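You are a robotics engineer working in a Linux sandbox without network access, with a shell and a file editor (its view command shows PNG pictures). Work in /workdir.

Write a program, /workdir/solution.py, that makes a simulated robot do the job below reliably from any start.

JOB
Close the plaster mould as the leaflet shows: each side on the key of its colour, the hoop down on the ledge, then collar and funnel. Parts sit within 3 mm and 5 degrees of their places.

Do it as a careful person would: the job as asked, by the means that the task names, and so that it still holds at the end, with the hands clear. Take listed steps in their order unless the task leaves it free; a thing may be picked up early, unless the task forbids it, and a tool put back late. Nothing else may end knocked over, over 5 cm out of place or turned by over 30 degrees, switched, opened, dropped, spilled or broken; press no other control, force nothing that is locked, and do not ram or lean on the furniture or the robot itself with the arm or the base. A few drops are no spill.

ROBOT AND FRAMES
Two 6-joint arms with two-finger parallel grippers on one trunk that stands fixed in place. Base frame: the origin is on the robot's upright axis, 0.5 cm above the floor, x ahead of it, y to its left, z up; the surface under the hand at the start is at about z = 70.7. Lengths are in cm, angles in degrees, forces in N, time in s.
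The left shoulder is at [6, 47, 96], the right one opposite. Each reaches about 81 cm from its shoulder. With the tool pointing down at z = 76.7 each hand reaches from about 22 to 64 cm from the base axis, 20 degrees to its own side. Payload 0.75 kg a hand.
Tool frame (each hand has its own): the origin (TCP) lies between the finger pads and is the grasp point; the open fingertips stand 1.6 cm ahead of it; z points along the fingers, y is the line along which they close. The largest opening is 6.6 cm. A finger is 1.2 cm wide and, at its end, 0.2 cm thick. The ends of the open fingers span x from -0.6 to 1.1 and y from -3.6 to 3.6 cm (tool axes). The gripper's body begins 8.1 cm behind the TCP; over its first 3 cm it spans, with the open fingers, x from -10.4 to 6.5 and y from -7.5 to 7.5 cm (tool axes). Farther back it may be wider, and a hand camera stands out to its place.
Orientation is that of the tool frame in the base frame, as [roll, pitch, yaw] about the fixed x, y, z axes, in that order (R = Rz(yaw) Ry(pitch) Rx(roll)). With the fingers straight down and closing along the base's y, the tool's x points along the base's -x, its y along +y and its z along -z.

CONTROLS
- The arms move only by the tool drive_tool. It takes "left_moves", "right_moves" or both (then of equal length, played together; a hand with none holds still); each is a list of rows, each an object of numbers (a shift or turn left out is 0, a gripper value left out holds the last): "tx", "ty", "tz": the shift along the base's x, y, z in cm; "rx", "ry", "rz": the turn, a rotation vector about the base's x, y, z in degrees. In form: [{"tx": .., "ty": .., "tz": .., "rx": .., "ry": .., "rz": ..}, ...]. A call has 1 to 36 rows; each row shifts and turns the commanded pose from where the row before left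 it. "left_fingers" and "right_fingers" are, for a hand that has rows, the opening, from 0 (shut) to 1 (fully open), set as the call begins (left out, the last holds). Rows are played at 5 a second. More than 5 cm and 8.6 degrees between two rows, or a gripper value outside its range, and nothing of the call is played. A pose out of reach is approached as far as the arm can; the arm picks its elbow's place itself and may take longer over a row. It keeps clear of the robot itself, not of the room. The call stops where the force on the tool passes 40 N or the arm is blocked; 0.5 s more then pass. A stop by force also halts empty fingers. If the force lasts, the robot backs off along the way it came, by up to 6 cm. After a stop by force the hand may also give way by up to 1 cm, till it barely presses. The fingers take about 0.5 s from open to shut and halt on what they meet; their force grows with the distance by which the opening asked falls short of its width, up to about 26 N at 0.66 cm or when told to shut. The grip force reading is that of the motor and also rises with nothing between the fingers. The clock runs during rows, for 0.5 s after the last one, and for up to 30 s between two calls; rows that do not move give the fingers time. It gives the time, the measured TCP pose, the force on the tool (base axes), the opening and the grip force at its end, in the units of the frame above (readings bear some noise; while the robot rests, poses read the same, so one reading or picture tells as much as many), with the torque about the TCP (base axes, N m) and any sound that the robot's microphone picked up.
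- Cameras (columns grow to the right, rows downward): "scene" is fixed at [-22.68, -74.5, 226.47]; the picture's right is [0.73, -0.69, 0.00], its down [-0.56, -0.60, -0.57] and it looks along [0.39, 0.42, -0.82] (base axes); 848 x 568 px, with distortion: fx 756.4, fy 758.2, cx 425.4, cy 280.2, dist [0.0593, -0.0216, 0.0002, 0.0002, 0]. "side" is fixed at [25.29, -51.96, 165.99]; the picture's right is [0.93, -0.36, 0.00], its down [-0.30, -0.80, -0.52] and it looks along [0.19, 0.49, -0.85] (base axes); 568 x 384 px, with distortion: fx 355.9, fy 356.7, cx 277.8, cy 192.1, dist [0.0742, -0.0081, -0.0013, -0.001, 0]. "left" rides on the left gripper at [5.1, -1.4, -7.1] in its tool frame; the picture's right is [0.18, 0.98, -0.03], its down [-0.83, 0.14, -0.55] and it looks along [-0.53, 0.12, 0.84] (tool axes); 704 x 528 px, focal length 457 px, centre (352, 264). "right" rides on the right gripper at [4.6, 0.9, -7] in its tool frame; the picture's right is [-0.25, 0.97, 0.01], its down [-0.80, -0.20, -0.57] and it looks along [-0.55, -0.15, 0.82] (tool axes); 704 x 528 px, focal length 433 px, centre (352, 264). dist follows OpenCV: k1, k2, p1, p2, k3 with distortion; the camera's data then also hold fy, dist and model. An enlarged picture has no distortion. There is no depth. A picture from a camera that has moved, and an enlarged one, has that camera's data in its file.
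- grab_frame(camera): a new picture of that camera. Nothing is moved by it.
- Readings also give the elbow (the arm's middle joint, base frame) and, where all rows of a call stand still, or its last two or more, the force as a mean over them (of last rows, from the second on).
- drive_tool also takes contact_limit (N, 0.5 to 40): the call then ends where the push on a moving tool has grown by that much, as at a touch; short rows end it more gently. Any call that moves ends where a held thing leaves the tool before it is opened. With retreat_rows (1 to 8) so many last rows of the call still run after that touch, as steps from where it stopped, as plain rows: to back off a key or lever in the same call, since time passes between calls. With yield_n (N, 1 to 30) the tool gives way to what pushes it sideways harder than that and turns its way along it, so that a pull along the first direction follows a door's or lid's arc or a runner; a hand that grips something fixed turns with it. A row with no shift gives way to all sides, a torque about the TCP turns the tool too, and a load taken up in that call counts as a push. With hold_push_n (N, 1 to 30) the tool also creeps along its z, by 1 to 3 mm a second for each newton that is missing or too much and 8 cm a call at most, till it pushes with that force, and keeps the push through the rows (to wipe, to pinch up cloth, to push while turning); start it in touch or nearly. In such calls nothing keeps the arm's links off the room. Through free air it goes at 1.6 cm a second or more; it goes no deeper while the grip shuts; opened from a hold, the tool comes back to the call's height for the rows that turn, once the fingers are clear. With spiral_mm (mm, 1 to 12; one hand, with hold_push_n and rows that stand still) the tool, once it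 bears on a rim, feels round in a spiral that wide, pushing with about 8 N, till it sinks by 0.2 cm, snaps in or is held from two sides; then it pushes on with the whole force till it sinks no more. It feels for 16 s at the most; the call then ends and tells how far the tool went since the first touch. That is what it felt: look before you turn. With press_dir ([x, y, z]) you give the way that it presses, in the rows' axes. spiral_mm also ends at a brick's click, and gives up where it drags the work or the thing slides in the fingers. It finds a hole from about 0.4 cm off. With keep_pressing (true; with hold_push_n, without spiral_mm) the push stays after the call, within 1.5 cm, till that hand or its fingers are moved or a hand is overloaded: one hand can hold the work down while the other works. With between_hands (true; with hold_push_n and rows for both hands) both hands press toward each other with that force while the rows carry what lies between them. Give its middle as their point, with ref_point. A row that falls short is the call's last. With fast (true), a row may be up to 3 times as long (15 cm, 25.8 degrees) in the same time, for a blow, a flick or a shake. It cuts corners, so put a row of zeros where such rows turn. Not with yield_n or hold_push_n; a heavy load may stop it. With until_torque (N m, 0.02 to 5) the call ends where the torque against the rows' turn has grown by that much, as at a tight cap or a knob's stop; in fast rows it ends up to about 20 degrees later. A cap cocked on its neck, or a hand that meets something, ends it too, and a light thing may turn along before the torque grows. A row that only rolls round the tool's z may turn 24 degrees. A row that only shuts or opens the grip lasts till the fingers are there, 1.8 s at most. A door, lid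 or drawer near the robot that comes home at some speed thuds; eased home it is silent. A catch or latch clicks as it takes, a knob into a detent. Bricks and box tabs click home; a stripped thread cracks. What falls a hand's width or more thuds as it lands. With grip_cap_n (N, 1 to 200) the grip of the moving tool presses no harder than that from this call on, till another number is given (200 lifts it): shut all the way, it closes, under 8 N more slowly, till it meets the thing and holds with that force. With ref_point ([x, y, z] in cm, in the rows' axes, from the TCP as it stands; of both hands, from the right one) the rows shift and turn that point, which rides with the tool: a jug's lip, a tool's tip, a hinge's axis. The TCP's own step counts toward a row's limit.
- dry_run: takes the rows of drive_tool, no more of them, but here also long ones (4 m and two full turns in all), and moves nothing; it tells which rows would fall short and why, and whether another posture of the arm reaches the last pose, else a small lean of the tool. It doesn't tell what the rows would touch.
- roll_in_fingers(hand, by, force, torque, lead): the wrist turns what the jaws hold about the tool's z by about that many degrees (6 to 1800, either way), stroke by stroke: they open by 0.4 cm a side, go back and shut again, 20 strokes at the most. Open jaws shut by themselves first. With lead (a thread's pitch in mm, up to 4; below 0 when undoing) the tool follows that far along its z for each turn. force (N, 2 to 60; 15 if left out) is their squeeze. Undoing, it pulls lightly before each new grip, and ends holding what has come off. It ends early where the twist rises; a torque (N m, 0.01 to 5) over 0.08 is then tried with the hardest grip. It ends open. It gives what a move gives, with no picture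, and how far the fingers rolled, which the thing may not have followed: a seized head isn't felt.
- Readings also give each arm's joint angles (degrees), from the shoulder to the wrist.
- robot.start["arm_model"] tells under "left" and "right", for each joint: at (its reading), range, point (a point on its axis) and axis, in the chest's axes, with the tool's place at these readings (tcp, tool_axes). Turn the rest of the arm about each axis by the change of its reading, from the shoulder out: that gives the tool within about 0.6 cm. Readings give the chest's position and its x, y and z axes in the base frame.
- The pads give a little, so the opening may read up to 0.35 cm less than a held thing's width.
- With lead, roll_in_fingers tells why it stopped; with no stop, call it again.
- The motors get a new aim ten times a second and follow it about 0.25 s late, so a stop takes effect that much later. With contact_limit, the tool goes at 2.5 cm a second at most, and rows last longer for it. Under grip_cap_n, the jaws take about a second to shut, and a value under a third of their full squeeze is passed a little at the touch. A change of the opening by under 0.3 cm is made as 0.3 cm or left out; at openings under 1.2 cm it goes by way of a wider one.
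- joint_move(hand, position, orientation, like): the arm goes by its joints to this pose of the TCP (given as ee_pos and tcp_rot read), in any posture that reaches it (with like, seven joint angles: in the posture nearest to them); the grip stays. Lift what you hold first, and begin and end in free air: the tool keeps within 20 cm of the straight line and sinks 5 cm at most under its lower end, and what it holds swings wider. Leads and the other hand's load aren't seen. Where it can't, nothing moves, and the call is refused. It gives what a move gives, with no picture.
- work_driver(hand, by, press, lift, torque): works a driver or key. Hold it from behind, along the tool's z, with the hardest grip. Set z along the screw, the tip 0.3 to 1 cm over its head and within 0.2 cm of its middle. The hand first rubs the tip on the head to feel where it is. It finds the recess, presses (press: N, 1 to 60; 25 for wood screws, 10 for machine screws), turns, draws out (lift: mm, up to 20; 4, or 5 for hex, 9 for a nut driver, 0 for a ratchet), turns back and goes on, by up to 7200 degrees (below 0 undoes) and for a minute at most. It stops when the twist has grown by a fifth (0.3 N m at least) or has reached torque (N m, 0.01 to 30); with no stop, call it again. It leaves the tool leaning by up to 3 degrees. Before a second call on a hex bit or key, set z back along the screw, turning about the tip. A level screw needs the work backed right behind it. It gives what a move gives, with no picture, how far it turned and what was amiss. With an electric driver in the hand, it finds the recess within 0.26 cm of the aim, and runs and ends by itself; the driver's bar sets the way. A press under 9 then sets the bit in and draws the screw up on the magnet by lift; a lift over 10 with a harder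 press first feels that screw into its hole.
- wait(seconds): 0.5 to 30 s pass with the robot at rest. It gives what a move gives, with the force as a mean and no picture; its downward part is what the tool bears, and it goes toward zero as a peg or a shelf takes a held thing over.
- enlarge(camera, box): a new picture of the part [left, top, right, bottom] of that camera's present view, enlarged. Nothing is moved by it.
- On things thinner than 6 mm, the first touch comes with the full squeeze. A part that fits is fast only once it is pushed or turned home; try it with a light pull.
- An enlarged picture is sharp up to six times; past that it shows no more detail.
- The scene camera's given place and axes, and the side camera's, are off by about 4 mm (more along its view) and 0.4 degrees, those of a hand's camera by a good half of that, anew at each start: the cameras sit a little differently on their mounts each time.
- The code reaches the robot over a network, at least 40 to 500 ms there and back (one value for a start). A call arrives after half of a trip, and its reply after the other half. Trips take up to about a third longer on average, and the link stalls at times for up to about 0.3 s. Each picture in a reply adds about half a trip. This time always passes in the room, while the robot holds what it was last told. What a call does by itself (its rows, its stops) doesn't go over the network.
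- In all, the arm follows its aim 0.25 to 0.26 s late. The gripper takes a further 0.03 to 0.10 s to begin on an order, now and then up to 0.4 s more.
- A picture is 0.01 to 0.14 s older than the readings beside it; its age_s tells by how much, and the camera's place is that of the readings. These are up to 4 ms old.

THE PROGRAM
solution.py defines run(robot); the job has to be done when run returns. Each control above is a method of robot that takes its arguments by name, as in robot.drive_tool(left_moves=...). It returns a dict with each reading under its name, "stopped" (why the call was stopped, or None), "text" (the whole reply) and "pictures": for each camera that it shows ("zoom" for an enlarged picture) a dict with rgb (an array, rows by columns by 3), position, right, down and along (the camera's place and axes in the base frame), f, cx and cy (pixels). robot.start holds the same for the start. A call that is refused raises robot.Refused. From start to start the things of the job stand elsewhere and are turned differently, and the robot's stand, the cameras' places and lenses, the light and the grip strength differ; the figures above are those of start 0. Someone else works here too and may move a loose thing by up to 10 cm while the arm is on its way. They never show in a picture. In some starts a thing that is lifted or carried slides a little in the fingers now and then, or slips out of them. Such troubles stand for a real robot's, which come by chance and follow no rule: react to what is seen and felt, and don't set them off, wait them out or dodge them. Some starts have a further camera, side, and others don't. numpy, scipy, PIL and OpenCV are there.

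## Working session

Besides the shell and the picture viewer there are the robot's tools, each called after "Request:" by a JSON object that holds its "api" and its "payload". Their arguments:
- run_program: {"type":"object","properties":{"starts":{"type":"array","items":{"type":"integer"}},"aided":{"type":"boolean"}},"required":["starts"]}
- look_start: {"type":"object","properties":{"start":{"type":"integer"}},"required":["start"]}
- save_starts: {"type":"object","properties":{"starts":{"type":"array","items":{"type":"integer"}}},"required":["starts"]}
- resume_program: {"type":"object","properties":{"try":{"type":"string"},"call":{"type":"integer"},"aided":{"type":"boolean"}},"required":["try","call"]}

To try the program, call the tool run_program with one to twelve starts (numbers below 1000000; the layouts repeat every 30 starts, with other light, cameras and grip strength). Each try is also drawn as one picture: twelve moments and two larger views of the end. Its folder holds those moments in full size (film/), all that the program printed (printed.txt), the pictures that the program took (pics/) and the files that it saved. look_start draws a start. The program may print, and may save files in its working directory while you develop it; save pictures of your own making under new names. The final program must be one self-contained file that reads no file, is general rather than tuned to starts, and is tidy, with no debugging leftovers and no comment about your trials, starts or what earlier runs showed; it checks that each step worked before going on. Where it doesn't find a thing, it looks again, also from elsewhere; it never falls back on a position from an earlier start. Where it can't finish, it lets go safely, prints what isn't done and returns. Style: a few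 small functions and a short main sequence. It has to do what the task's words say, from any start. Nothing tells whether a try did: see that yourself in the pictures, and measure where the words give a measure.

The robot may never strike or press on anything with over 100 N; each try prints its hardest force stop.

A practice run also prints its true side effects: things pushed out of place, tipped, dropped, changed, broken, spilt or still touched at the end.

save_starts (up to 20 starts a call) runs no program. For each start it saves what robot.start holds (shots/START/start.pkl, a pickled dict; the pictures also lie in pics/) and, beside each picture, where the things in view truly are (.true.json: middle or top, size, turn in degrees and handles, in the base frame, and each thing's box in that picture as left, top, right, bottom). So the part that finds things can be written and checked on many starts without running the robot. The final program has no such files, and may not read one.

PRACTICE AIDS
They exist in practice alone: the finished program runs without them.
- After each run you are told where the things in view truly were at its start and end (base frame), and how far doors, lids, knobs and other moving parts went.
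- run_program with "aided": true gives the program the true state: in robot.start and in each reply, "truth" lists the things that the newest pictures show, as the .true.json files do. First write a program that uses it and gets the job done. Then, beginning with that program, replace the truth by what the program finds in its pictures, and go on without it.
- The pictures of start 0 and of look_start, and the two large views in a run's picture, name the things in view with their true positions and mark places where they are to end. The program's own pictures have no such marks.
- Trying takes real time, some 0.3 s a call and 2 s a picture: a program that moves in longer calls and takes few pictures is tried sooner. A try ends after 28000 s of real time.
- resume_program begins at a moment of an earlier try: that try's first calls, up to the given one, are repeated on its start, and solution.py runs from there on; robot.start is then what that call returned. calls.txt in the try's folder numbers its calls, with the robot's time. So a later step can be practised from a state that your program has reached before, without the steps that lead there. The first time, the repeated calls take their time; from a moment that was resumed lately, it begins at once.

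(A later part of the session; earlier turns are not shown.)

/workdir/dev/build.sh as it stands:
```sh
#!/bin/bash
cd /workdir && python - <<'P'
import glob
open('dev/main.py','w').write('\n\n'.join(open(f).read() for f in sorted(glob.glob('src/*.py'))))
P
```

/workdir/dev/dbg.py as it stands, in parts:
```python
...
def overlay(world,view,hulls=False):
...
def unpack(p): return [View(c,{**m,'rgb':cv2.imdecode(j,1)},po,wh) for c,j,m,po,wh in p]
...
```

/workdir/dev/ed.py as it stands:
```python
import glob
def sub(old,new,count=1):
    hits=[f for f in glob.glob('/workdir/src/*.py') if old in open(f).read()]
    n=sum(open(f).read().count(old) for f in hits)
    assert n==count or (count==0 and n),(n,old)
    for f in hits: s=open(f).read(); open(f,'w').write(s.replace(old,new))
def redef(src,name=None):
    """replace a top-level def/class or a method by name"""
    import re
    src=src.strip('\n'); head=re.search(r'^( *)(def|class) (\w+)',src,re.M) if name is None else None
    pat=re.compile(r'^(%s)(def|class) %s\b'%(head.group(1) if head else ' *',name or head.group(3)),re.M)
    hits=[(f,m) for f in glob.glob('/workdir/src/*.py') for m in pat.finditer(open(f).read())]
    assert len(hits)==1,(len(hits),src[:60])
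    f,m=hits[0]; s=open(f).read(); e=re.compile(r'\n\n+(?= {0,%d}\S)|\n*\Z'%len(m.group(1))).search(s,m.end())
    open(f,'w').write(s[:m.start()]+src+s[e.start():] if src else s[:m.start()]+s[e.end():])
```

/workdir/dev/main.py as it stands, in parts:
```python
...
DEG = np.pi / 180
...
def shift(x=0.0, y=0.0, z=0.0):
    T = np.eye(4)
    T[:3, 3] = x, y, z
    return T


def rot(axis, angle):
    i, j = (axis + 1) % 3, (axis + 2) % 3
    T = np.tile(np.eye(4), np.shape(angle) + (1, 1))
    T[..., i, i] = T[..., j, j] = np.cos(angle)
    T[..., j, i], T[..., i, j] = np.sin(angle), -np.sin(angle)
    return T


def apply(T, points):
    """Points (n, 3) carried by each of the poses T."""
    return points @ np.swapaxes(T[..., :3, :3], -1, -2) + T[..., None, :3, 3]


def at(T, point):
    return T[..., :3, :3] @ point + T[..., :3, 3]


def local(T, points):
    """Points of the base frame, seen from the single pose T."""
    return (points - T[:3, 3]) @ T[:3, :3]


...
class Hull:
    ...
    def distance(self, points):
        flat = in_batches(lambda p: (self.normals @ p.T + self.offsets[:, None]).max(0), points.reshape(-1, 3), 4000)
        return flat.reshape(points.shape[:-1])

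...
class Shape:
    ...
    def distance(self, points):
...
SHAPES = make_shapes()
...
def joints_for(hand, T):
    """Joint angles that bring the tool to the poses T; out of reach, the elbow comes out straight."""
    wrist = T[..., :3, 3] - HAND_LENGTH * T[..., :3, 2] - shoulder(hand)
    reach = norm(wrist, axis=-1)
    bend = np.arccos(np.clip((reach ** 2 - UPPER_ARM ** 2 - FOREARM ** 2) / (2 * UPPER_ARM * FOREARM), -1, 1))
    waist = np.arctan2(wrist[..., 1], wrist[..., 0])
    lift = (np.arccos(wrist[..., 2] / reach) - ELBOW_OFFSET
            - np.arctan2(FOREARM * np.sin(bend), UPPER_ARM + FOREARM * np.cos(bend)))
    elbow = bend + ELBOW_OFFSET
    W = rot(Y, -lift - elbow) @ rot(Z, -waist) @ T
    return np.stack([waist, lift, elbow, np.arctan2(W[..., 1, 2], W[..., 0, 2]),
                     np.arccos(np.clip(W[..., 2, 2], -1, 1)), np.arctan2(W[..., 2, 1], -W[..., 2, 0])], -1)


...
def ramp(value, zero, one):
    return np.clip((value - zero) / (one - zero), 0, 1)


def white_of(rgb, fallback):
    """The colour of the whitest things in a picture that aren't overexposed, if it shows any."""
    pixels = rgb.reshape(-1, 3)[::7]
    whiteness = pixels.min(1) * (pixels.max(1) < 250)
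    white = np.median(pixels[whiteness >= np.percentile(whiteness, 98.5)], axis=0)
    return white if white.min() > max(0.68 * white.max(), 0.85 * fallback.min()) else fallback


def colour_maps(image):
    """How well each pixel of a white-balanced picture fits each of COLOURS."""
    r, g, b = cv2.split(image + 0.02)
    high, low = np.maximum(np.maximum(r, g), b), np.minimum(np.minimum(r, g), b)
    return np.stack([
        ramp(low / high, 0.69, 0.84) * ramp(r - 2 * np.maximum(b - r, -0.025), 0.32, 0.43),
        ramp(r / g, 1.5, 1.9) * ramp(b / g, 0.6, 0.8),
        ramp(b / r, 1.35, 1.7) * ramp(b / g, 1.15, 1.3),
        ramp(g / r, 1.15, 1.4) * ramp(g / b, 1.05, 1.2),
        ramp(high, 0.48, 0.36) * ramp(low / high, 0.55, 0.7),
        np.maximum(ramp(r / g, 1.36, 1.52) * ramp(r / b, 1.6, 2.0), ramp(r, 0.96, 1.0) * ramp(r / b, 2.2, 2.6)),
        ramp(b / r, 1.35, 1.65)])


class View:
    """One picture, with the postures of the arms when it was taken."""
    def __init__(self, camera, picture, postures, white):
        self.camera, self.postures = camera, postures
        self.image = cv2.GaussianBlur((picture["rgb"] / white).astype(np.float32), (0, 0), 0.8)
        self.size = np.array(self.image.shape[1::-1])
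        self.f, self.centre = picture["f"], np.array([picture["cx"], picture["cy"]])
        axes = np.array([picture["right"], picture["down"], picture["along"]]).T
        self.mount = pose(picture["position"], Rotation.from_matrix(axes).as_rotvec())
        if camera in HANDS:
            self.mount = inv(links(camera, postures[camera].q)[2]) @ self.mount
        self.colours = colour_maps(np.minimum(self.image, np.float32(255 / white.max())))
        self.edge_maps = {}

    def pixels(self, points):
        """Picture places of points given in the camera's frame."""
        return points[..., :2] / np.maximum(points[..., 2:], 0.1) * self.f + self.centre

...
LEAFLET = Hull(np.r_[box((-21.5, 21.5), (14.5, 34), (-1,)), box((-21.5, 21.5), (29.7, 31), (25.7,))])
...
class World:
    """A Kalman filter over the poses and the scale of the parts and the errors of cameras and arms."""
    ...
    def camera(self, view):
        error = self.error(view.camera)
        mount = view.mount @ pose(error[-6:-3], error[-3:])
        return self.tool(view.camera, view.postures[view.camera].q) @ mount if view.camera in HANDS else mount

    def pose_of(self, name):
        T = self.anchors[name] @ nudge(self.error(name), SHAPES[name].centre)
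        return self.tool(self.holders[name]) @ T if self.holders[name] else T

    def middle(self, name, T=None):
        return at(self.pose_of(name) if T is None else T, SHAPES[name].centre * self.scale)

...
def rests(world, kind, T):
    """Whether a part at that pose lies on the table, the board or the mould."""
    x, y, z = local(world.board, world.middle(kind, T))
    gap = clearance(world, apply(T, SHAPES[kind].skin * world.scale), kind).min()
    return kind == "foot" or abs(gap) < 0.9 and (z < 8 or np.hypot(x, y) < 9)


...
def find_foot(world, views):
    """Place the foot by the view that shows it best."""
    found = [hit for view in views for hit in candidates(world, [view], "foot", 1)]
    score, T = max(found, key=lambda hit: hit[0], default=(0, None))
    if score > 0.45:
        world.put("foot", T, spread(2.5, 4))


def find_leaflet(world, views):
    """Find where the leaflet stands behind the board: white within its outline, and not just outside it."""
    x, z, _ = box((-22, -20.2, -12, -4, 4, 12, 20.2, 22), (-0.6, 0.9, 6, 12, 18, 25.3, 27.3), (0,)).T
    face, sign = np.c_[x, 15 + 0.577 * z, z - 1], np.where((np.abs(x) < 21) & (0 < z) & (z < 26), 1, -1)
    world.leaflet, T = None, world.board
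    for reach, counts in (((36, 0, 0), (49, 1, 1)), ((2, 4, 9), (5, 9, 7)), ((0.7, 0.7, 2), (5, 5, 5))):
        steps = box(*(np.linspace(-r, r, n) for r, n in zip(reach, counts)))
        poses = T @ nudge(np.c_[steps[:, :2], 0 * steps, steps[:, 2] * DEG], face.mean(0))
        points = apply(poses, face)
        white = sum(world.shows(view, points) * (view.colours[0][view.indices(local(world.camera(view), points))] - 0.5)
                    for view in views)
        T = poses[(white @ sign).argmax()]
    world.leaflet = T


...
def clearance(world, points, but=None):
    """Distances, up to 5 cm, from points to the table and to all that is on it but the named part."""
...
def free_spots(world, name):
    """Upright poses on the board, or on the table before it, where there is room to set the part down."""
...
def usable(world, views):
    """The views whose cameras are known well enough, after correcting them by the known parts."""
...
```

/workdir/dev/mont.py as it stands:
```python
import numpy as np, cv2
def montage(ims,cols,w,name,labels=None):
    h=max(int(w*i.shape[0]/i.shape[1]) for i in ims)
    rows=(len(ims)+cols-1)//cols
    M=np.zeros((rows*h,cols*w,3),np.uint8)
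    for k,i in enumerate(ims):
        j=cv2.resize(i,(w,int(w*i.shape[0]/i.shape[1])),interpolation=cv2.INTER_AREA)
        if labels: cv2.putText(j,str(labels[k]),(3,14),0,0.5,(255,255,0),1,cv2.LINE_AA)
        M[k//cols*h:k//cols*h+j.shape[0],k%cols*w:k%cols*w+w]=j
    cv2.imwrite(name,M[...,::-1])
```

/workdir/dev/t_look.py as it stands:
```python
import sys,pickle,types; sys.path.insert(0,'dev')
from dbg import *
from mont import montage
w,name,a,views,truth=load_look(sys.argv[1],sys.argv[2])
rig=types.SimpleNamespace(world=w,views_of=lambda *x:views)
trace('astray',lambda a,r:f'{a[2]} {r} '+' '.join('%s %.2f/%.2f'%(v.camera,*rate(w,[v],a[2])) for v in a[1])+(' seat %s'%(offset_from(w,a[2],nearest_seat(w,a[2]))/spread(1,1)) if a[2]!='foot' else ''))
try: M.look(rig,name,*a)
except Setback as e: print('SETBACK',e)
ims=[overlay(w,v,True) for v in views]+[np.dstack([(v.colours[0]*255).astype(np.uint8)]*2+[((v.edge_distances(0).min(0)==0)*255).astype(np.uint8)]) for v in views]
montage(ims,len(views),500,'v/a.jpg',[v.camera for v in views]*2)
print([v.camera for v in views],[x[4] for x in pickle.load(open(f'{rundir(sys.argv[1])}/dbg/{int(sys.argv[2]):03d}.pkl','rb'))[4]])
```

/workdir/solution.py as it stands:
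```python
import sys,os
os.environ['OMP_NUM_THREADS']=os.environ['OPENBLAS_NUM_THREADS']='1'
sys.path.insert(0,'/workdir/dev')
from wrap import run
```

Request:
{"api": "run_program", "payload": {"starts": [315,322,323,324,325,326,327,328]}}

```text
start 315: the program ran to its end; ended at 691 s after 418 calls; force stops 0; side effects: none; picture: runs/030_start315/film.png
truly, at the start (base frame, cm): red-striped mould side middle [50.8, -15.8, 76.1], turned 135.0 degrees; blue-striped mould side middle [66.5, 9.5, 76.1], turned -96.0 degrees; green-striped mould side middle [49.9, 30.3, 76.1], turned -81.0 degrees; black-striped mould side middle [55.4, -40.7, 76.1], turned -79.0 degrees; mould hoop middle [62.0, 31.1, 73.0], turned -6.0 degrees; mould collar middle [68.6, -41.4, 73.2], turned 97.0 degrees; slip funnel middle [54.2, -31.5, 74.9], turned 153.0 degrees; mould foot middle [61.4, -3.3, 73.7], turned -84.0 degrees
truly, at the end (base frame, cm): red-striped mould side middle [64.6, -5.9, 78.6], turned -37.0 degrees; blue-striped mould side middle [63.9, -0.2, 78.6], turned 52.0 degrees; green-striped mould side middle [58.2, -0.8, 78.6], turned 141.0 degrees; black-striped mould side middle [58.9, -6.5, 78.6], turned -128.0 degrees; mould hoop middle [61.4, -3.5, 78.7], turned 7.0 degrees; mould collar middle [61.4, -3.4, 83.2], turned 174.0 degrees; slip funnel middle [61.4, -3.3, 85.9], turned 98.0 degrees; mould foot middle [61.4, -3.3, 73.7], turned -84.0 degrees; grey project board middle [61.4, -3.3, 71.6], turned -84.0 degrees
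truly, parts that move: middle desk unit top drawer slides from 0 (shut) to 313 (open) mm: 0 at the start, 0 to 0 on the way, 0 at the end; middle desk unit second drawer slides from 0 (shut) to 313 (open) mm: 42.5 at the start, 42.5 to 42.5 on the way, 42.5 at the end; middle desk unit third drawer slides from 0 (shut) to 313 (open) mm: 0 at the start, 0 to 0 on the way, 0 at the end; middle desk unit fourth drawer slides from 0 (shut) to 313 (open) mm: 0 at the start, 0 to 0 on the way, 0 at the end; left desk unit top drawer slides from 0 (shut) to 313 (open) mm: 0 at the start, 0 to 0 on the way, 0 at the end; left desk unit second drawer slides from 0 (shut) to 313 (open) mm: 46.1 at the start, 46.1 to 46.1 on the way, 46.1 at the end
Setback: the right arm didn't get there: stopped in row 6 (right hand): the held thing left the tool; the commanded pose is now the measured one
The mould is closed.
calls 418 pics 230 real 1121 cpu 221 setbacks 2

start 322: the program ran to its end; ended at 510 s after 289 calls; force stops 0; side effects: none; picture: runs/030_start322/film.png
truly, at the start (base frame, cm): red-striped mould side middle [37.9, 6.6, 76.1], turned 139.0 degrees; blue-striped mould side middle [50.9, 12.2, 76.1], turned -76.0 degrees; green-striped mould side middle [35.8, -14.5, 76.1], turned 7.0 degrees; black-striped mould side middle [45.9, -15.9, 76.1], turned 1.0 degrees; mould hoop middle [41.3, 30.1, 73.0], turned -42.0 degrees; mould collar middle [50.8, -33.2, 73.4], turned -9.0 degrees; slip funnel middle [37.9, -41.0, 74.9], turned -1.0 degrees; mould foot middle [46.1, -2.8, 73.8], turned -86.0 degrees; grey project board middle [46.1, -2.8, 71.6], turned -86.0 degrees; leaflet middle [71.8, -6.5, 84.4], turned -80.0 degrees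; middle desk unit top drawer middle [40.9, -2.7, 60.1], slid to 0.0 (shut 0.0, open 31.3)
truly, at the end (base frame, cm): red-striped mould side middle [49.2, -5.5, 78.6], turned -41.0 degrees; blue-striped mould side middle [48.8, 0.3, 78.6], turned 49.0 degrees; green-striped mould side middle [43.1, -0.1, 78.6], turned 139.0 degrees; black-striped mould side middle [43.4, -5.9, 78.6], turned -131.0 degrees; mould hoop middle [46.1, -2.8, 78.7], turned -176.0 degrees; mould collar middle [46.2, -2.8, 83.2], turned -94.0 degrees; slip funnel middle [46.1, -2.8, 85.9], turned -6.0 degrees; mould foot middle [46.1, -2.8, 73.8], turned -86.0 degrees; grey project board middle [46.1, -2.8, 71.6], turned -86.0 degrees
truly, parts that move: middle desk unit top drawer slides from 0 (shut) to 313 (open) mm: 0 at the start, 0 to 0 on the way, 0 at the end; middle desk unit second drawer slides from 0 (shut) to 313 (open) mm: 0 at the start, 0 to 0 on the way, 0 at the end; middle desk unit third drawer slides from 0 (shut) to 313 (open) mm: 0 at the start, 0 to 0 on the way, 0 at the end; middle desk unit fourth drawer slides from 0 (shut) to 313 (open) mm: 0 at the start, 0 to 0 on the way, 0 at the end
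The mould is closed.
calls 289 pics 170 real 865 cpu 138 setbacks 0

start 323: the program ran to its end; ended at 402 s after 310 calls; force stops 0; side effects: none; picture: runs/030_start323/film.png
truly, at the start (base frame, cm): red-striped mould side middle [42.1, -22.0, 75.9], turned -131.0 degrees; blue-striped mould side middle [51.9, -18.8, 75.9], turned -88.0 degrees; green-striped mould side middle [34.0, 0.2, 75.9], turned 19.0 degrees; black-striped mould side middle [39.5, 16.5, 75.9], turned -170.0 degrees; mould hoop middle [35.9, 32.0, 72.6], turned -175.0 degrees; mould collar middle [51.7, -27.2, 73.0], turned -117.0 degrees; slip funnel middle [49.0, -44.9, 73.5], turned -147.0 degrees; mould foot middle [46.0, -3.6, 73.4], turned -83.0 degrees; grey project board middle [46.0, -3.6, 71.2], turned -83.0 degrees; leaflet middle [69.9, 3.1, 83.9], turned -88.0 degrees; middle desk unit top drawer middle [40.9, -3.7, 59.7], slid to 0.0 (shut 0.0, open 31.3)
truly, at the end (base frame, cm): red-striped mould side middle [49.4, -6.2, 78.4], turned -38.0 degrees; blue-striped mould side middle [48.8, -0.3, 78.4], turned 52.0 degrees; green-striped mould side middle [42.7, -1.0, 78.4], turned 142.0 degrees; black-striped mould side middle [43.5, -7.1, 78.4], turned -128.0 degrees; mould hoop middle [46.1, -3.7, 78.6], turned -173.0 degrees; mould collar middle [46.1, -3.7, 83.3], turned -117.0 degrees; slip funnel middle [46.1, -3.8, 86.1], turned 26.0 degrees; mould foot middle [46.1, -3.6, 73.4], turned -83.0 degrees; grey project board middle [46.0, -3.6, 71.2], turned -83.0 degrees
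truly, parts that move: middle desk unit top drawer slides from 0 (shut) to 313 (open) mm: 0 at the start, 0 to 0 on the way, 0 at the end; middle desk unit second drawer slides from 0 (shut) to 313 (open) mm: 0 at the start, 0 to 0 on the way, 0 at the end; middle desk unit third drawer slides from 0 (shut) to 313 (open) mm: 0 at the start, 0 to 0 on the way, 0 at the end; middle desk unit fourth drawer slides from 0 (shut) to 313 (open) mm: 0 at the start, 0 to 0 on the way, 0 at the end; left desk unit top drawer slides from 0 (shut) to 313 (open) mm: 46.9 at the start, 46.9 to 46.9 on the way, 46.9 at the end
The mould is closed.
calls 310 pics 177 real 778 cpu 132 setbacks 0

start 324: the program ran to its end; ended at 452 s after 285 calls; force stops 0; side effects: none; picture: runs/030_start324/film.png
truly, at the start (base frame, cm): red-striped mould side middle [43.5, -19.5, 77.1], turned -160.0 degrees; blue-striped mould side middle [39.3, 3.1, 77.1], turned 160.0 degrees; green-striped mould side middle [49.7, 16.9, 77.1], turned -159.0 degrees; black-striped mould side middle [52.4, -12.3, 77.1], turned -84.0 degrees; mould hoop middle [55.8, 33.6, 73.9], turned 8.0 degrees; mould collar middle [54.5, -25.8, 74.3], turned -29.0 degrees; slip funnel middle [40.0, -35.6, 75.8], turned -144.0 degrees; mould foot middle [49.5, 0.1, 74.7], turned -91.0 degrees; grey project board middle [49.5, 0.1, 72.5], turned -91.0 degrees; middle desk unit top drawer middle [39.6, 0.8, 61.1], slid to 4.74 (shut 0.0, open 31.3)
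truly, at the end (base frame, cm): red-striped mould side middle [52.4, -2.8, 79.6], turned -46.0 degrees; blue-striped mould side middle [52.6, 3.0, 79.6], turned 44.0 degrees; green-striped mould side middle [46.7, 3.1, 79.6], turned 134.0 degrees; black-striped mould side middle [46.6, -2.7, 79.6], turned -136.0 degrees; mould hoop middle [49.6, 0.2, 79.7], turned -2.0 degrees; mould collar middle [49.4, 0.2, 84.2], turned 20.0 degrees; slip funnel middle [49.4, 0.1, 86.9], turned -67.0 degrees; mould foot middle [49.5, 0.1, 74.7], turned -91.0 degrees; grey project board middle [49.5, 0.1, 72.5], turned -91.0 degrees
truly, parts that move: middle desk unit top drawer slides from 0 (shut) to 313 (open) mm: 47.4 at the start, 47.4 to 47.4 on the way, 47.4 at the end; left desk unit third drawer slides from 0 (shut) to 313 (open) mm: 48.7 at the start, 48.7 to 48.7 on the way, 48.7 at the end
The mould is closed.
calls 285 pics 164 real 813 cpu 122 setbacks 0

start 325: the program ran to its end; ended at 505 s after 339 calls; force stops 0; side effects: none; picture: runs/030_start325/film.png
truly, at the start (base frame, cm): red-striped mould side middle [52.0, 14.9, 76.3], turned 118.0 degrees; blue-striped mould side middle [41.2, 13.8, 76.3], turned 162.0 degrees; green-striped mould side middle [36.6, -8.9, 76.3], turned -124.0 degrees; black-striped mould side middle [53.8, -41.7, 73.0], turned -88.0 degrees; mould hoop middle [40.3, 37.7, 73.2], turned -161.0 degrees; mould collar middle [51.6, -21.7, 73.6], turned -176.0 degrees; slip funnel middle [32.8, -32.3, 74.6], turned -85.0 degrees; mould foot middle [47.8, 2.4, 73.9], turned -87.0 degrees; grey project board middle [47.8, 2.4, 71.8], turned -87.0 degrees
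truly, at the end (base frame, cm): red-striped mould side middle [50.9, -0.3, 78.7], turned -42.0 degrees; blue-striped mould side middle [50.6, 5.4, 78.7], turned 48.0 degrees; green-striped mould side middle [44.9, 5.1, 78.7], turned 139.0 degrees; black-striped mould side middle [45.3, -0.6, 78.7], turned -132.0 degrees; mould hoop middle [47.9, 2.5, 78.8], turned -177.0 degrees; mould collar middle [47.9, 2.3, 83.3], turned -87.0 degrees; slip funnel middle [47.8, 2.3, 85.9], turned 68.0 degrees; mould foot middle [47.9, 2.4, 73.9], turned -87.0 degrees; grey project board middle [47.8, 2.4, 71.8], turned -87.0 degrees
truly, parts that move: middle desk unit top drawer slides from 0 (shut) to 313 (open) mm: 55 at the start, 55 to 55 on the way, 55 at the end
The mould is closed.
calls 339 pics 189 real 915 cpu 154 setbacks 0

start 326: the program ran to its end; ended at 604 s after 451 calls; force stops 0; side effects: none; picture: runs/030_start326/film.png
truly, at the start (base frame, cm): red-striped mould side middle [61.3, 4.3, 76.5], turned 99.0 degrees; blue-striped mould side middle [46.6, -18.7, 76.5], turned -10.0 degrees; green-striped mould side middle [37.8, 10.8, 73.3], turned -61.0 degrees; black-striped mould side middle [61.9, -22.5, 76.5], turned -170.0 degrees; mould hoop middle [57.3, 27.7, 73.3], turned 131.0 degrees; mould collar middle [58.5, -34.1, 73.7], turned -127.0 degrees; slip funnel middle [47.1, -44.2, 75.2], turned -5.0 degrees; mould foot middle [56.4, -9.1, 74.1], turned -95.0 degrees; grey project board middle [56.4, -9.1, 71.9], turned -95.0 degrees
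truly, at the end (base frame, cm): red-striped mould side middle [59.1, -12.2, 79.0], turned -50.0 degrees; blue-striped mould side middle [59.6, -6.5, 79.0], turned 41.0 degrees; green-striped mould side middle [53.8, -5.9, 79.0], turned 131.0 degrees; black-striped mould side middle [53.3, -11.7, 79.0], turned -141.0 degrees; mould hoop middle [56.4, -9.1, 79.1], turned 175.0 degrees; mould collar middle [56.4, -9.1, 83.7], turned -41.0 degrees; slip funnel middle [56.3, -9.0, 86.4], turned -93.0 degrees; mould foot middle [56.4, -9.1, 74.1], turned -95.0 degrees; grey project board middle [56.4, -9.1, 71.9], turned -95.0 degrees
truly, parts that move: middle desk unit top drawer slides from 0 (shut) to 313 (open) mm: 0 at the start, 0 to 0 on the way, 0 at the end; middle desk unit second drawer slides from 0 (shut) to 313 (open) mm: 0 at the start, 0 to 0 on the way, 0 at the end; middle desk unit third drawer slides from 0 (shut) to 313 (open) mm: 55.7 at the start, 55.7 to 55.7 on the way, 55.7 at the end; left desk unit second drawer slides from 0 (shut) to 313 (open) mm: 0 at the start, 0 to 0 on the way, 0 at the end
Setback: the right arm didn't get there: stopped in row 6 (right hand): the held thing left the tool; the commanded pose is now the measured one
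Setback: the funnel part has moved
The mould is closed.
calls 451 pics 245 real 1054 cpu 198 setbacks 3

start 327: the program ran to its end; ended at 429 s after 290 calls; force stops 0; side effects: none; picture: runs/030_start327/film.png
truly, at the start (base frame, cm): red-striped mould side middle [39.0, -28.1, 76.3], turned 155.0 degrees; blue-striped mould side middle [50.2, 10.8, 76.3], turned 15.0 degrees; green-striped mould side middle [38.2, 5.9, 75.9], turned -58.0 degrees; black-striped mould side middle [58.9, -16.8, 76.3], turned -11.0 degrees; mould hoop middle [47.8, 28.2, 73.2], turned 38.0 degrees; mould collar middle [56.3, -28.8, 73.7], turned 9.0 degrees; slip funnel middle [49.0, -41.7, 74.1], turned 82.0 degrees; mould foot middle [52.4, -1.4, 74.0], turned -94.0 degrees; grey project board middle [52.4, -1.4, 71.9], turned -94.0 degrees
truly, at the end (base frame, cm): red-striped mould side middle [55.0, -4.4, 78.8], turned -49.0 degrees; blue-striped mould side middle [55.4, 1.2, 78.8], turned 40.0 degrees; green-striped mould side middle [49.8, 1.6, 78.8], turned 132.0 degrees; black-striped mould side middle [49.4, -4.0, 78.8], turned -139.0 degrees; mould hoop middle [52.5, -1.3, 78.9], turned -3.0 degrees; mould collar middle [52.5, -1.4, 83.3], turned 7.0 degrees; slip funnel middle [52.4, -1.5, 85.9], turned -17.0 degrees; mould foot middle [52.4, -1.4, 74.0], turned -94.0 degrees; grey project board middle [52.4, -1.4, 71.9], turned -94.0 degrees
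truly, parts that move: middle desk unit top drawer slides from 0 (shut) to 313 (open) mm: 0 at the start, 0 to 0 on the way, 0 at the end; middle desk unit second drawer slides from 0 (shut) to 313 (open) mm: 0 at the start, 0 to 0 on the way, 0 at the end; middle desk unit third drawer slides from 0 (shut) to 313 (open) mm: 0 at the start, 0 to 0 on the way, 0 at the end; middle desk unit fourth drawer slides from 0 (shut) to 313 (open) mm: 0 at the start, 0 to 0 on the way, 0 at the end; left desk unit top drawer slides from 0 (shut) to 313 (open) mm: 0 at the start, 0 to 0 on the way, 0 at the end; left desk unit second drawer slides from 0 (shut) to 313 (open) mm: 0 at the start, 0 to 0 on the way, 0 at the end; left desk unit third drawer slides from 0 (shut) to 313 (open) mm: 45.3 at the start, 45.3 to 45.3 on the way, 45.3 at the end
The mould is closed.
calls 290 pics 173 real 784 cpu 133 setbacks 0

start 328: the program ran to its end; ended at 593 s after 427 calls; force stops 0; side effects: none; picture: runs/030_start328/film.png
truly, at the start (base frame, cm): red-striped mould side middle [49.7, -20.7, 75.7], turned -163.0 degrees; blue-striped mould side middle [68.2, 15.2, 75.7], turned -90.0 degrees; green-striped mould side middle [48.7, 10.9, 75.7], turned -1.0 degrees; black-striped mould side middle [62.4, -16.1, 75.7], turned 64.0 degrees; mould hoop middle [64.6, 35.3, 72.4], turned 154.0 degrees; mould collar middle [61.3, -38.5, 72.9], turned 91.0 degrees; slip funnel middle [47.7, -36.3, 74.4], turned 133.0 degrees; mould foot middle [60.0, -2.7, 73.2], turned -95.0 degrees; grey project board middle [60.0, -2.7, 71.0], turned -95.0 degrees
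truly, at the end (base frame, cm): red-striped mould side middle [62.6, -5.9, 78.2], turned -49.0 degrees; blue-striped mould side middle [63.1, -0.1, 78.2], turned 40.0 degrees; green-striped mould side middle [57.3, 0.5, 78.2], turned 130.0 degrees; black-striped mould side middle [56.8, -5.5, 78.2], turned -140.0 degrees; mould hoop middle [60.0, -2.7, 78.3], turned -5.0 degrees; mould collar middle [60.0, -2.7, 82.9], turned 69.0 degrees; slip funnel middle [59.9, -2.7, 85.7], turned -137.0 degrees; mould foot middle [60.0, -2.7, 73.2], turned -95.0 degrees; grey project board middle [60.0, -2.7, 71.0], turned -95.0 degrees
truly, parts that move: middle desk unit top drawer slides from 0 (shut) to 313 (open) mm: 0 at the start, 0 to 0 on the way, 0 at the end; middle desk unit second drawer slides from 0 (shut) to 313 (open) mm: 45.3 at the start, 45.3 to 45.3 on the way, 45.3 at the end; middle desk unit third drawer slides from 0 (shut) to 313 (open) mm: 41.3 at the start, 41.3 to 41.3 on the way, 41.3 at the end; middle desk unit fourth drawer slides from 0 (shut) to 313 (open) mm: 27.7 at the start, 27.7 to 27.7 on the way, 27.7 at the end; left desk unit second drawer slides from 0 (shut) to 313 (open) mm: 0 at the start, 0 to 0 on the way, 0 at the end
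Setback: the hoop part isn't where it was expected
The mould is closed.
calls 427 pics 242 real 980 cpu 188 setbacks 2
```

```bash
cd /workdir && cp dev/main.py solution.py && export OMP_NUM_THREADS=1 OPENBLAS_NUM_THREADS=1 && grep -B5 -A6 -m1 SETBACK runs/030_start328/log.txt | cut -c1-140; grep "PLAN hoop" runs/030_start315/log.txt; cat > dev/t_x.py <<'P'
import sys,pickle,glob; sys.path.insert(0,'dev')
from dbg import *
for f in sorted(glob.glob('runs/030_start315/dbg/*_plan.pkl')):
    w,n=pickle.load(open(f,'rb'))
    if n=='hoop': break
d=w.middle('foot')-(61.4,-3.3,73.7)
T=rot(Z,7*DEG); T[:3,3]=np.array([64.7,15.1,73.0])+d-w.middle('hoop',T)
P=apply(T,SHAPES['hoop'].skin*w.scale)
print('rests',rests(w,'hoop',T),'clear',clearance(w,P,'hoop').min(),'leaflet',LEAFLET.distance(local(w.leaflet,P)).min(), 'board place',local(w.board,w.middle('hoop',T)))
S=free_spots(w,'hoop'); print(local(w.board,w.middle('hoop',S)).reshape(-1,12,3)[:,:,2].max(1), local(w.board,w.middle('hoop',S))[::12,:2].tolist())
P
python dev/t_x.py
```

```text
[251 379s]  look hoop sirile 0.85/1.7 chg (-0.00 -0.00 -0.01|0.0 0.0 -0.0) 
[255 386s]  grip 1.24 33.0
[259 388s]  look hoop sirile 0.75/1.2 chg (0.02 -0.01 0.11|-0.0 -0.1 -0.3) 
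[259 388s] PLAN hoop left air 7.7 L20 C0 b180 z0.3 w1.44 cam-
[263 394s]  look hoop lesisc 0.35/1.7 chg (-0.01 0.13 -0.05|-0.1 -0.0 -0.2) 
[263 394s] SETBACK look the hoop part isn't where it was expected
[267 398s]  look hoop lesisc 0.34/1.7 chg (-0.01 -0.05 0.01|-0.1 -0.0 -0.1) 
[267 398s] SETBACK look the hoop part isn't where it was expected
[271 404s]  look hoop scrile 0.77/1.2 chg (0.03 -0.02 0.02|0.1 0.1 -0.1) 
[276 408s]  look hoop scrile 0.76/1.3 chg (-0.03 0.11 -0.15|-0.0 -0.1 0.1) 
[300 435s] recheck missing []
[300 435s] survey ['black', 'blue', 'collar', 'foot', 'funnel', 'green', 'hoop', 'red']
[282 496s] PLAN hoop left table 10.2 L15 C0 b0 z0.4 w1.28 cam-
[299 523s] PLAN hoop left table 8.9 L15 C0 b-0 z0.5 w1.42 cam-
[308 540s] PLAN hoop left seat 5.0 L50 C0 b-0 z0.7 w1.28 cam-
[321 556s] PLAN hoop left seat 4.9 L50 C0 b-0 z0.7 w1.42 cam-
rests True clear -0.02086372706235597 leaflet 5.766792574029017 board place [-17.88   5.55   0.82]
[0.84 0.84 0.84 0.84 0.84 0.84] [[-16.0001592503835, -5.499979186049996], [-24.0001592503835, -5.499979186049998], [-16.000159250383497, 5.500020813950009], [-32.000159250383504, -5.499979186049995], [-24.000159250383504, 5.500020813950005], [15.999840749616514, 5.500020813950005]]
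```

```bash
cd /workdir && export OMP_NUM_THREADS=1 OPENBLAS_NUM_THREADS=1 && cat > dev/t_x.py <<'P'
import sys,pickle,glob,json; sys.path.insert(0,'dev')
from dbg import *
from mont import montage
w0,p,_=pickle.load(open(sorted(glob.glob('runs/030_start315/dbg/*_survey.pkl'))[0],'rb'))
ims=[]
for run in ('029','030'):
    pics=sorted(glob.glob(f'runs/{run}_start315/pics/*zoom.png'),key=lambda f:int(f.split('/')[-1].split('_')[0]))[:8]
    views=[]
    for i,f in enumerate(pics):
        m=json.load(open(f[:-3]+'json')); rgb=cv2.imread(f)[...,::-1]
        c,j,m0,po,wh=min(p[4*(i//4):4*(i//4)+4],key=lambda x:norm(np.subtract(x[2]['position'],m['position'])))
        views.append(View(c,{**m,'rgb':rgb},po,white_of(rgb,np.full(3,190.))))
    w=World(); w.postures=views[0].postures; find_foot(w,views[:4]); kept=usable(w,views[:4]); w.postures=views[4].postures; kept+=usable(w,views[4:])
    w.board=w.pose_of('foot'); find_leaflet(w,kept)
    L=inv(w.board)@w.leaflet
    d=w.middle('foot')-(61.4,-3.3,73.7); T=rot(Z,7*DEG); T[:3,3]=np.array([64.7,15.1,73.0])+d-w.middle('hoop',T); P=apply(T,SHAPES['hoop'].skin*w.scale)
    print(run,len(kept),'leaflet',at(L,np.array([0,22.5,12])),np.degrees(np.arctan2(L[1,0],L[0,0])).round(1),'rests',rests(w,'hoop',T),'clear %.2f'%clearance(w,P,'hoop').min())
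    for v in views[4:]:
        im=overlay(w,v); q=v.pixels(local(w.camera(v),apply(w.leaflet,np.array([[-21,15,-1],[21,15,-1],[21,30,25],[-21,30,25.]]))))
        cv2.polylines(im,[q.astype(np.int32)],True,(255,0,0),2); ims.append(cv2.resize(im,(375,280)))
montage(ims,4,375,'v/a.jpg')
P
python dev/t_x.py
```

```text
029 8 leaflet [-0.23 23.91 12.  ] 11.0 rests False clear -1.16
030 8 leaflet [-0.23 23.91 12.  ] 11.0 rests False clear -1.17
```

View /workdir/v/a.jpg

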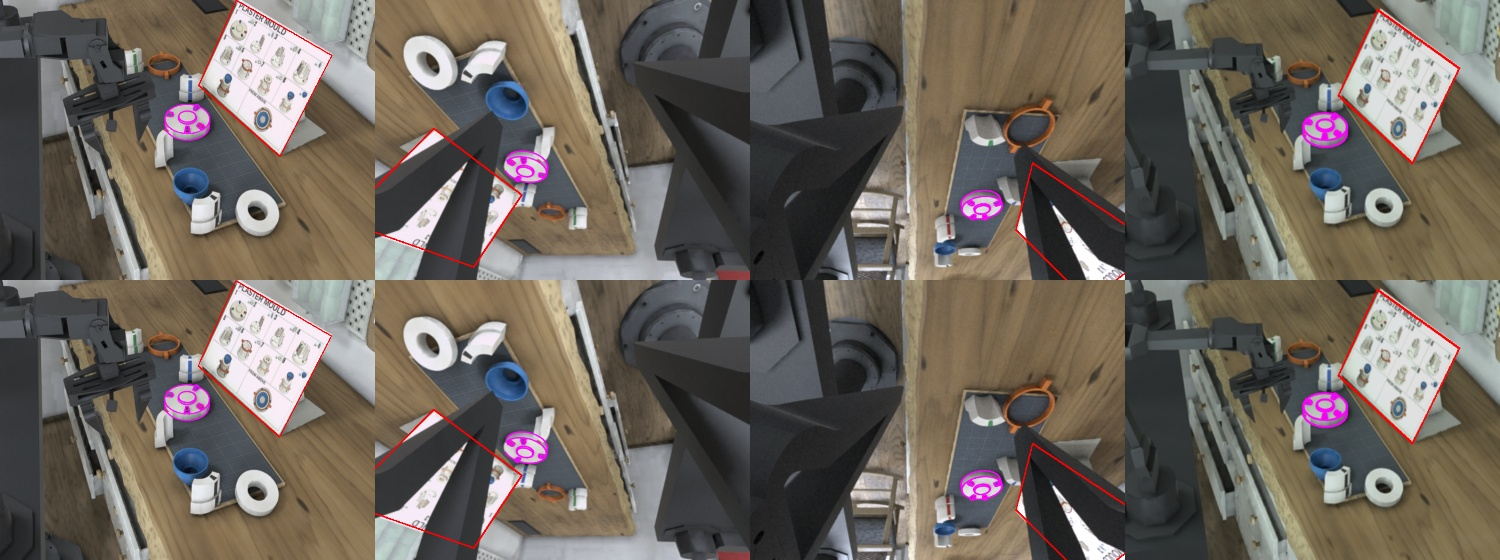

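```bash
cd /workdir && export OMP_NUM_THREADS=1 OPENBLAS_NUM_THREADS=1 && cat > dev/t_leaf.py <<'P'
import sys,pickle,glob,json,re,time; sys.path.insert(0,'dev')
from dbg import *
tr={}
for f in glob.glob('shots/**/*.true.json',recursive=True):
    k=int(f.split('/')[1])%30; j=json.load(open(f)); j=j if isinstance(j,list) else next(v for v in j.values() if isinstance(v,list))
    for t in j:
        if t['name'] in('leaflet','mould foot') and 'yaw' in t: tr.setdefault(k,{})[t['name']]=t
out=[]
for d in sorted(glob.glob('runs/02[23458]_*')+glob.glob('runs/030_*')):
    fs=sorted(glob.glob(d+'/dbg/*_survey.pkl'))
    if not fs: continue
    w,p,_=pickle.load(open(fs[0],'rb')); k=int(d.split('start')[1])%30
    if len(sys.argv)>1: find_leaflet(w,unpack([(c,j,m,po,white_of(cv2.imdecode(j,1),wh*.75)) for c,j,m,po,wh in p]))
    L=inv(w.board)@w.leaflet; e=np.r_[at(L,np.array([0,22.5,12]))[:2],np.degrees(np.arctan2(L[1,0],L[0,0]))]
    if len(tr.get(k,{}))==2:
        F,l=tr[k]['mould foot'],tr[k]['leaflet']; t=np.r_[local(shift(*F['centre'])@rot(Z,F['yaw']*DEG),np.array(l['centre']))[:2],l['yaw']-F['yaw']]
        out.append('%s true(%.0f %.0f %.0f) err(%.1f %.1f %.0f)'%(d[-3:],*t,*(e-t)))
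    else: out.append('%s est(%.0f %.0f %.0f)'%(d[-3:],*e))
print('; '.join(out))
P
python dev/t_leaf.py
```

```text
201 est(5 24 4); 202 true(5 25 6) err(-3.4 -2.6 -1); 204 est(-1 23 7); 207 true(4 24 1) err(0.2 -2.5 -1); 210 est(1 22 5); 212 est(2 22 -2); 216 est(10 23 2); 219 est(1 24 -1); 213 est(1 22 5); 214 est(2 24 -0); 215 true(-1 27 -10) err(-0.3 -2.4 2); 217 est(-8 24 7); 218 true(4 26 3) err(0.0 -2.3 -1); 220 true(-4 26 -7) err(-0.3 -2.1 -1); 221 est(7 21 3); 222 est(10 24 10); 223 true(-2 24 -1) err(-0.5 -2.1 1); 224 true(12 25 -6) err(-0.1 -2.3 1); 225 est(-1 24 8); 226 est(4 23 -5); 244 est(2 23 -1); 245 true(-1 27 -10) err(4.2 -3.2 1); 247 est(-8 24 6); 250 true(-4 26 -7) err(8.1 -3.2 4); 253 true(-2 24 -1) err(-0.2 -2.1 -0); 255 est(-1 24 8); 256 est(4 23 -4); 257 est(-5 23 8); 228 true(5 22 0) err(-1.0 -1.9 -0); 229 est(4 21 -1); 230 est(9 24 -0); 233 true(-4 25 -5) err(2.1 -2.7 2); 235 true(11 24 0) err(-0.3 -2.4 -0); 236 est(5 22 -7); 238 est(-1 22 1); 277 est(-8 25 5); 304 est(2 23 -1); 307 est(-8 25 7); 315 est(-12 27 -8); 322 true(5 25 6) err(0.0 -2.2 -1); 323 true(-4 25 -5) err(1.1 -2.7 2); 324 est(1 24 3); 325 true(11 24 0) err(0.6 -2.4 1); 326 est(-3 24 -7); 327 true(4 24 1) err(0.2 -2.1 -0); 328 est(-0 22 1)
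```

```bash
cd /workdir && export OMP_NUM_THREADS=1 OPENBLAS_NUM_THREADS=1 && sed -i 's/v.colours\[0\]/v.colours[SHAPES[name].colour]/; s/v.edge_distances(0)/v.edge_distances(SHAPES[name].colour)/' dev/t_look.py && python dev/t_look.py 030_start328 263
```

```text
astray hoop True left 0.38/0.17 side 0.28/0.74 scene 0.38/0.79 seat [ -1.91 -19.8   14.38  32.89  14.48  44.56]
astray hoop True left 0.38/0.16 side 0.28/0.74 scene 0.38/0.79 seat [ -1.9  -19.8   14.38  32.87  14.48  44.57]
SETBACK the hoop part isn't where it was expected
['scene', 'side', 'left'] [array([222., 238., 224.]), array([198., 231., 212.]), array([217., 224., 220.])]
```

View /workdir/v/a.jpg

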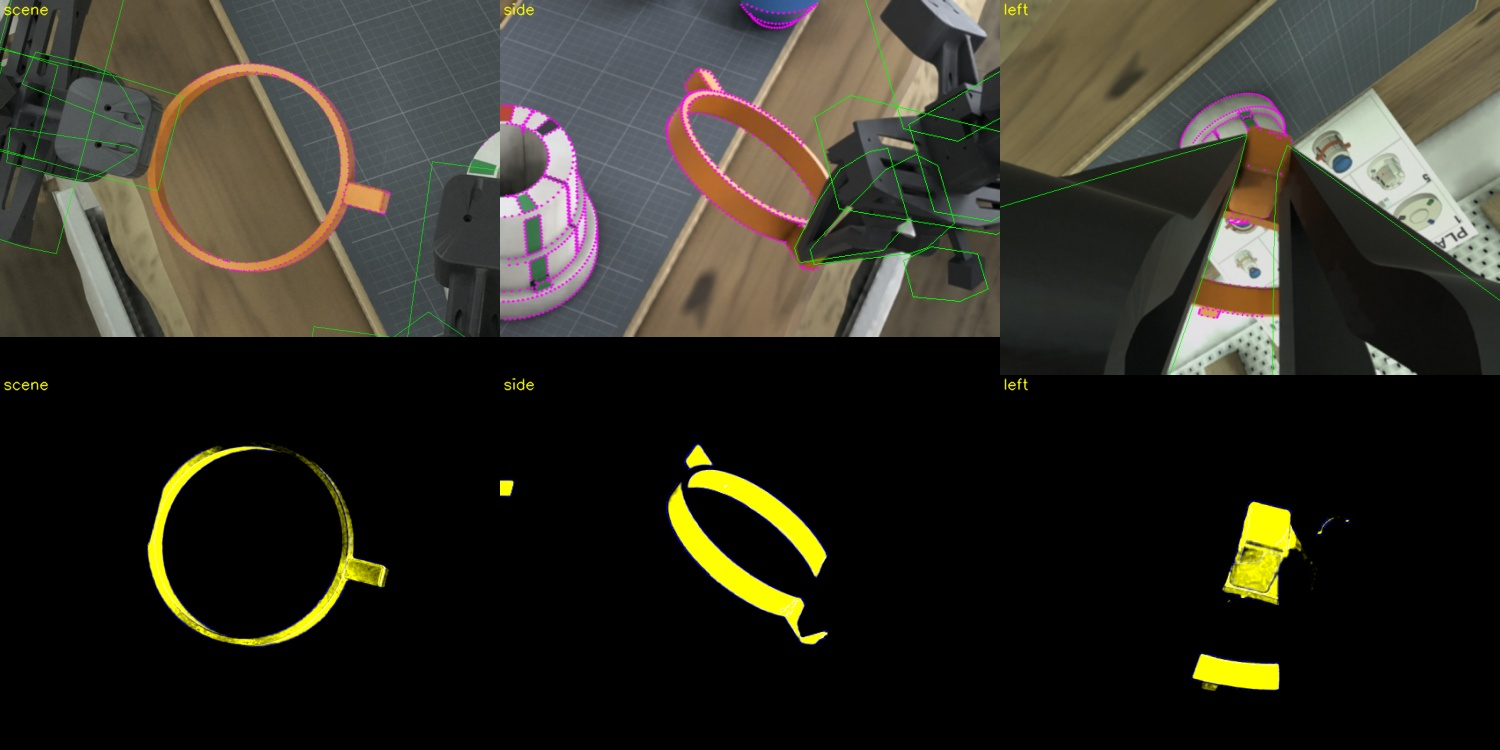

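```bash
cd /workdir && export OMP_NUM_THREADS=1 OPENBLAS_NUM_THREADS=1 && python - <<'P'
import sys; sys.path.insert(0,'dev')
from ed import *
sub('''(((36, 0, 0), (49, 1, 1)), ((2, 4, 9), (5, 9, 7)), ((0.7, 0.7, 2), (5, 5, 5)))''','''(((24, 3, 12), (25, 5, 7)), ((2, 1.5, 4), (5, 5, 5)), ((0.7, 0.7, 2), (5, 5, 5)))''')
sub('''    return np.stack([
        ramp(low / high, 0.69''','''    orange = np.maximum(ramp(r / g, 1.36, 1.52) * ramp(r / b, 1.6, 2.0), ramp(r, 0.96, 1.0) * ramp(r / b, 2.2, 2.6))
    glare_on_orange = ramp(r, 0.88, 0.96) * ramp(r / b, 1.25, 1.45) * cv2.dilate(orange, np.ones((21, 21)))
    return np.stack([
        ramp(low / high, 0.69''')
sub('''        np.maximum(ramp(r / g, 1.36, 1.52) * ramp(r / b, 1.6, 2.0), ramp(r, 0.96, 1.0) * ramp(r / b, 2.2, 2.6)),
''','''        np.maximum(orange, glare_on_orange),
''')
P
dev/build.sh; sed -i "s/print(run,len(kept),/print(run,len(kept),'board yaw',np.degrees(np.arctan2(w.board[1,0],w.board[0,0])).round(1),/" dev/t_x.py
(python dev/t_leaf.py 1 > v/g1.txt 2>&1 & python dev/t_look.py 030_start328 263 | head -2; python dev/t_x.py; wait); cat v/g1.txt
```

```text
astray hoop False left 0.67/0.17 side 0.84/0.74 scene 0.58/0.79 seat [ -1.9  -19.8   14.38  32.88  14.44  44.54]
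astray hoop False left 0.67/0.17 side 0.84/0.74 scene 0.58/0.79 seat [ -1.9  -19.8   14.38  32.88  14.44  44.54]
029 8 board yaw -83.2 leaflet [ 0.72 23.77 12.  ] 10.0 rests False clear -1.13
030 8 board yaw -83.2 leaflet [ 0.72 23.77 12.  ] 11.0 rests False clear -1.36
201 est(6 24 5); 202 true(5 25 6) err(0.8 -2.4 1); 204 est(4 23 7); 207 true(4 24 1) err(0.3 -2.2 -1); 210 est(1 23 6); 212 est(1 22 -1); 216 est(11 23 3); 219 est(1 24 -1); 213 est(0 22 5); 214 est(2 23 -0); 215 true(-1 27 -10) err(-0.4 -2.3 2); 217 est(-8 24 7); 218 true(4 26 3) err(0.2 -2.5 0); 220 true(-4 26 -7) err(-0.6 -2.2 -1); 221 est(7 21 3); 222 est(10 24 9); 223 true(-2 24 -1) err(-0.1 -2.2 1); 224 true(12 25 -6) err(-0.4 -1.9 -1); 225 est(-0 24 10); 226 est(4 24 -5); 244 est(2 23 -1); 245 true(-1 27 -10) err(-0.4 -2.0 1); 247 est(-8 25 7); 250 true(-4 26 -7) err(0.0 -2.7 -1); 253 true(-2 24 -1) err(-0.4 -2.2 -0); 255 est(-1 24 8); 256 est(4 23 -2); 257 est(-4 24 9); 228 true(5 22 0) err(0.1 -2.6 0); 229 est(4 21 -1); 230 est(9 24 -1); 233 true(-4 25 -5) err(0.3 -2.8 -0); 235 true(11 24 0) err(0.1 -2.5 -0); 236 est(-3 23 -8); 238 est(-1 22 1); 277 est(-8 24 5); 304 est(2 23 -0); 307 est(-8 25 7); 315 est(1 24 11); 322 true(5 25 6) err(0.0 -2.2 -1); 323 true(-4 25 -5) err(0.1 -2.4 1); 324 est(4 23 7); 325 true(11 24 0) err(0.4 -2.5 1); 326 est(-4 24 -10); 327 true(4 24 1) err(-0.0 -2.2 -1); 328 est(-0 22 1)
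```

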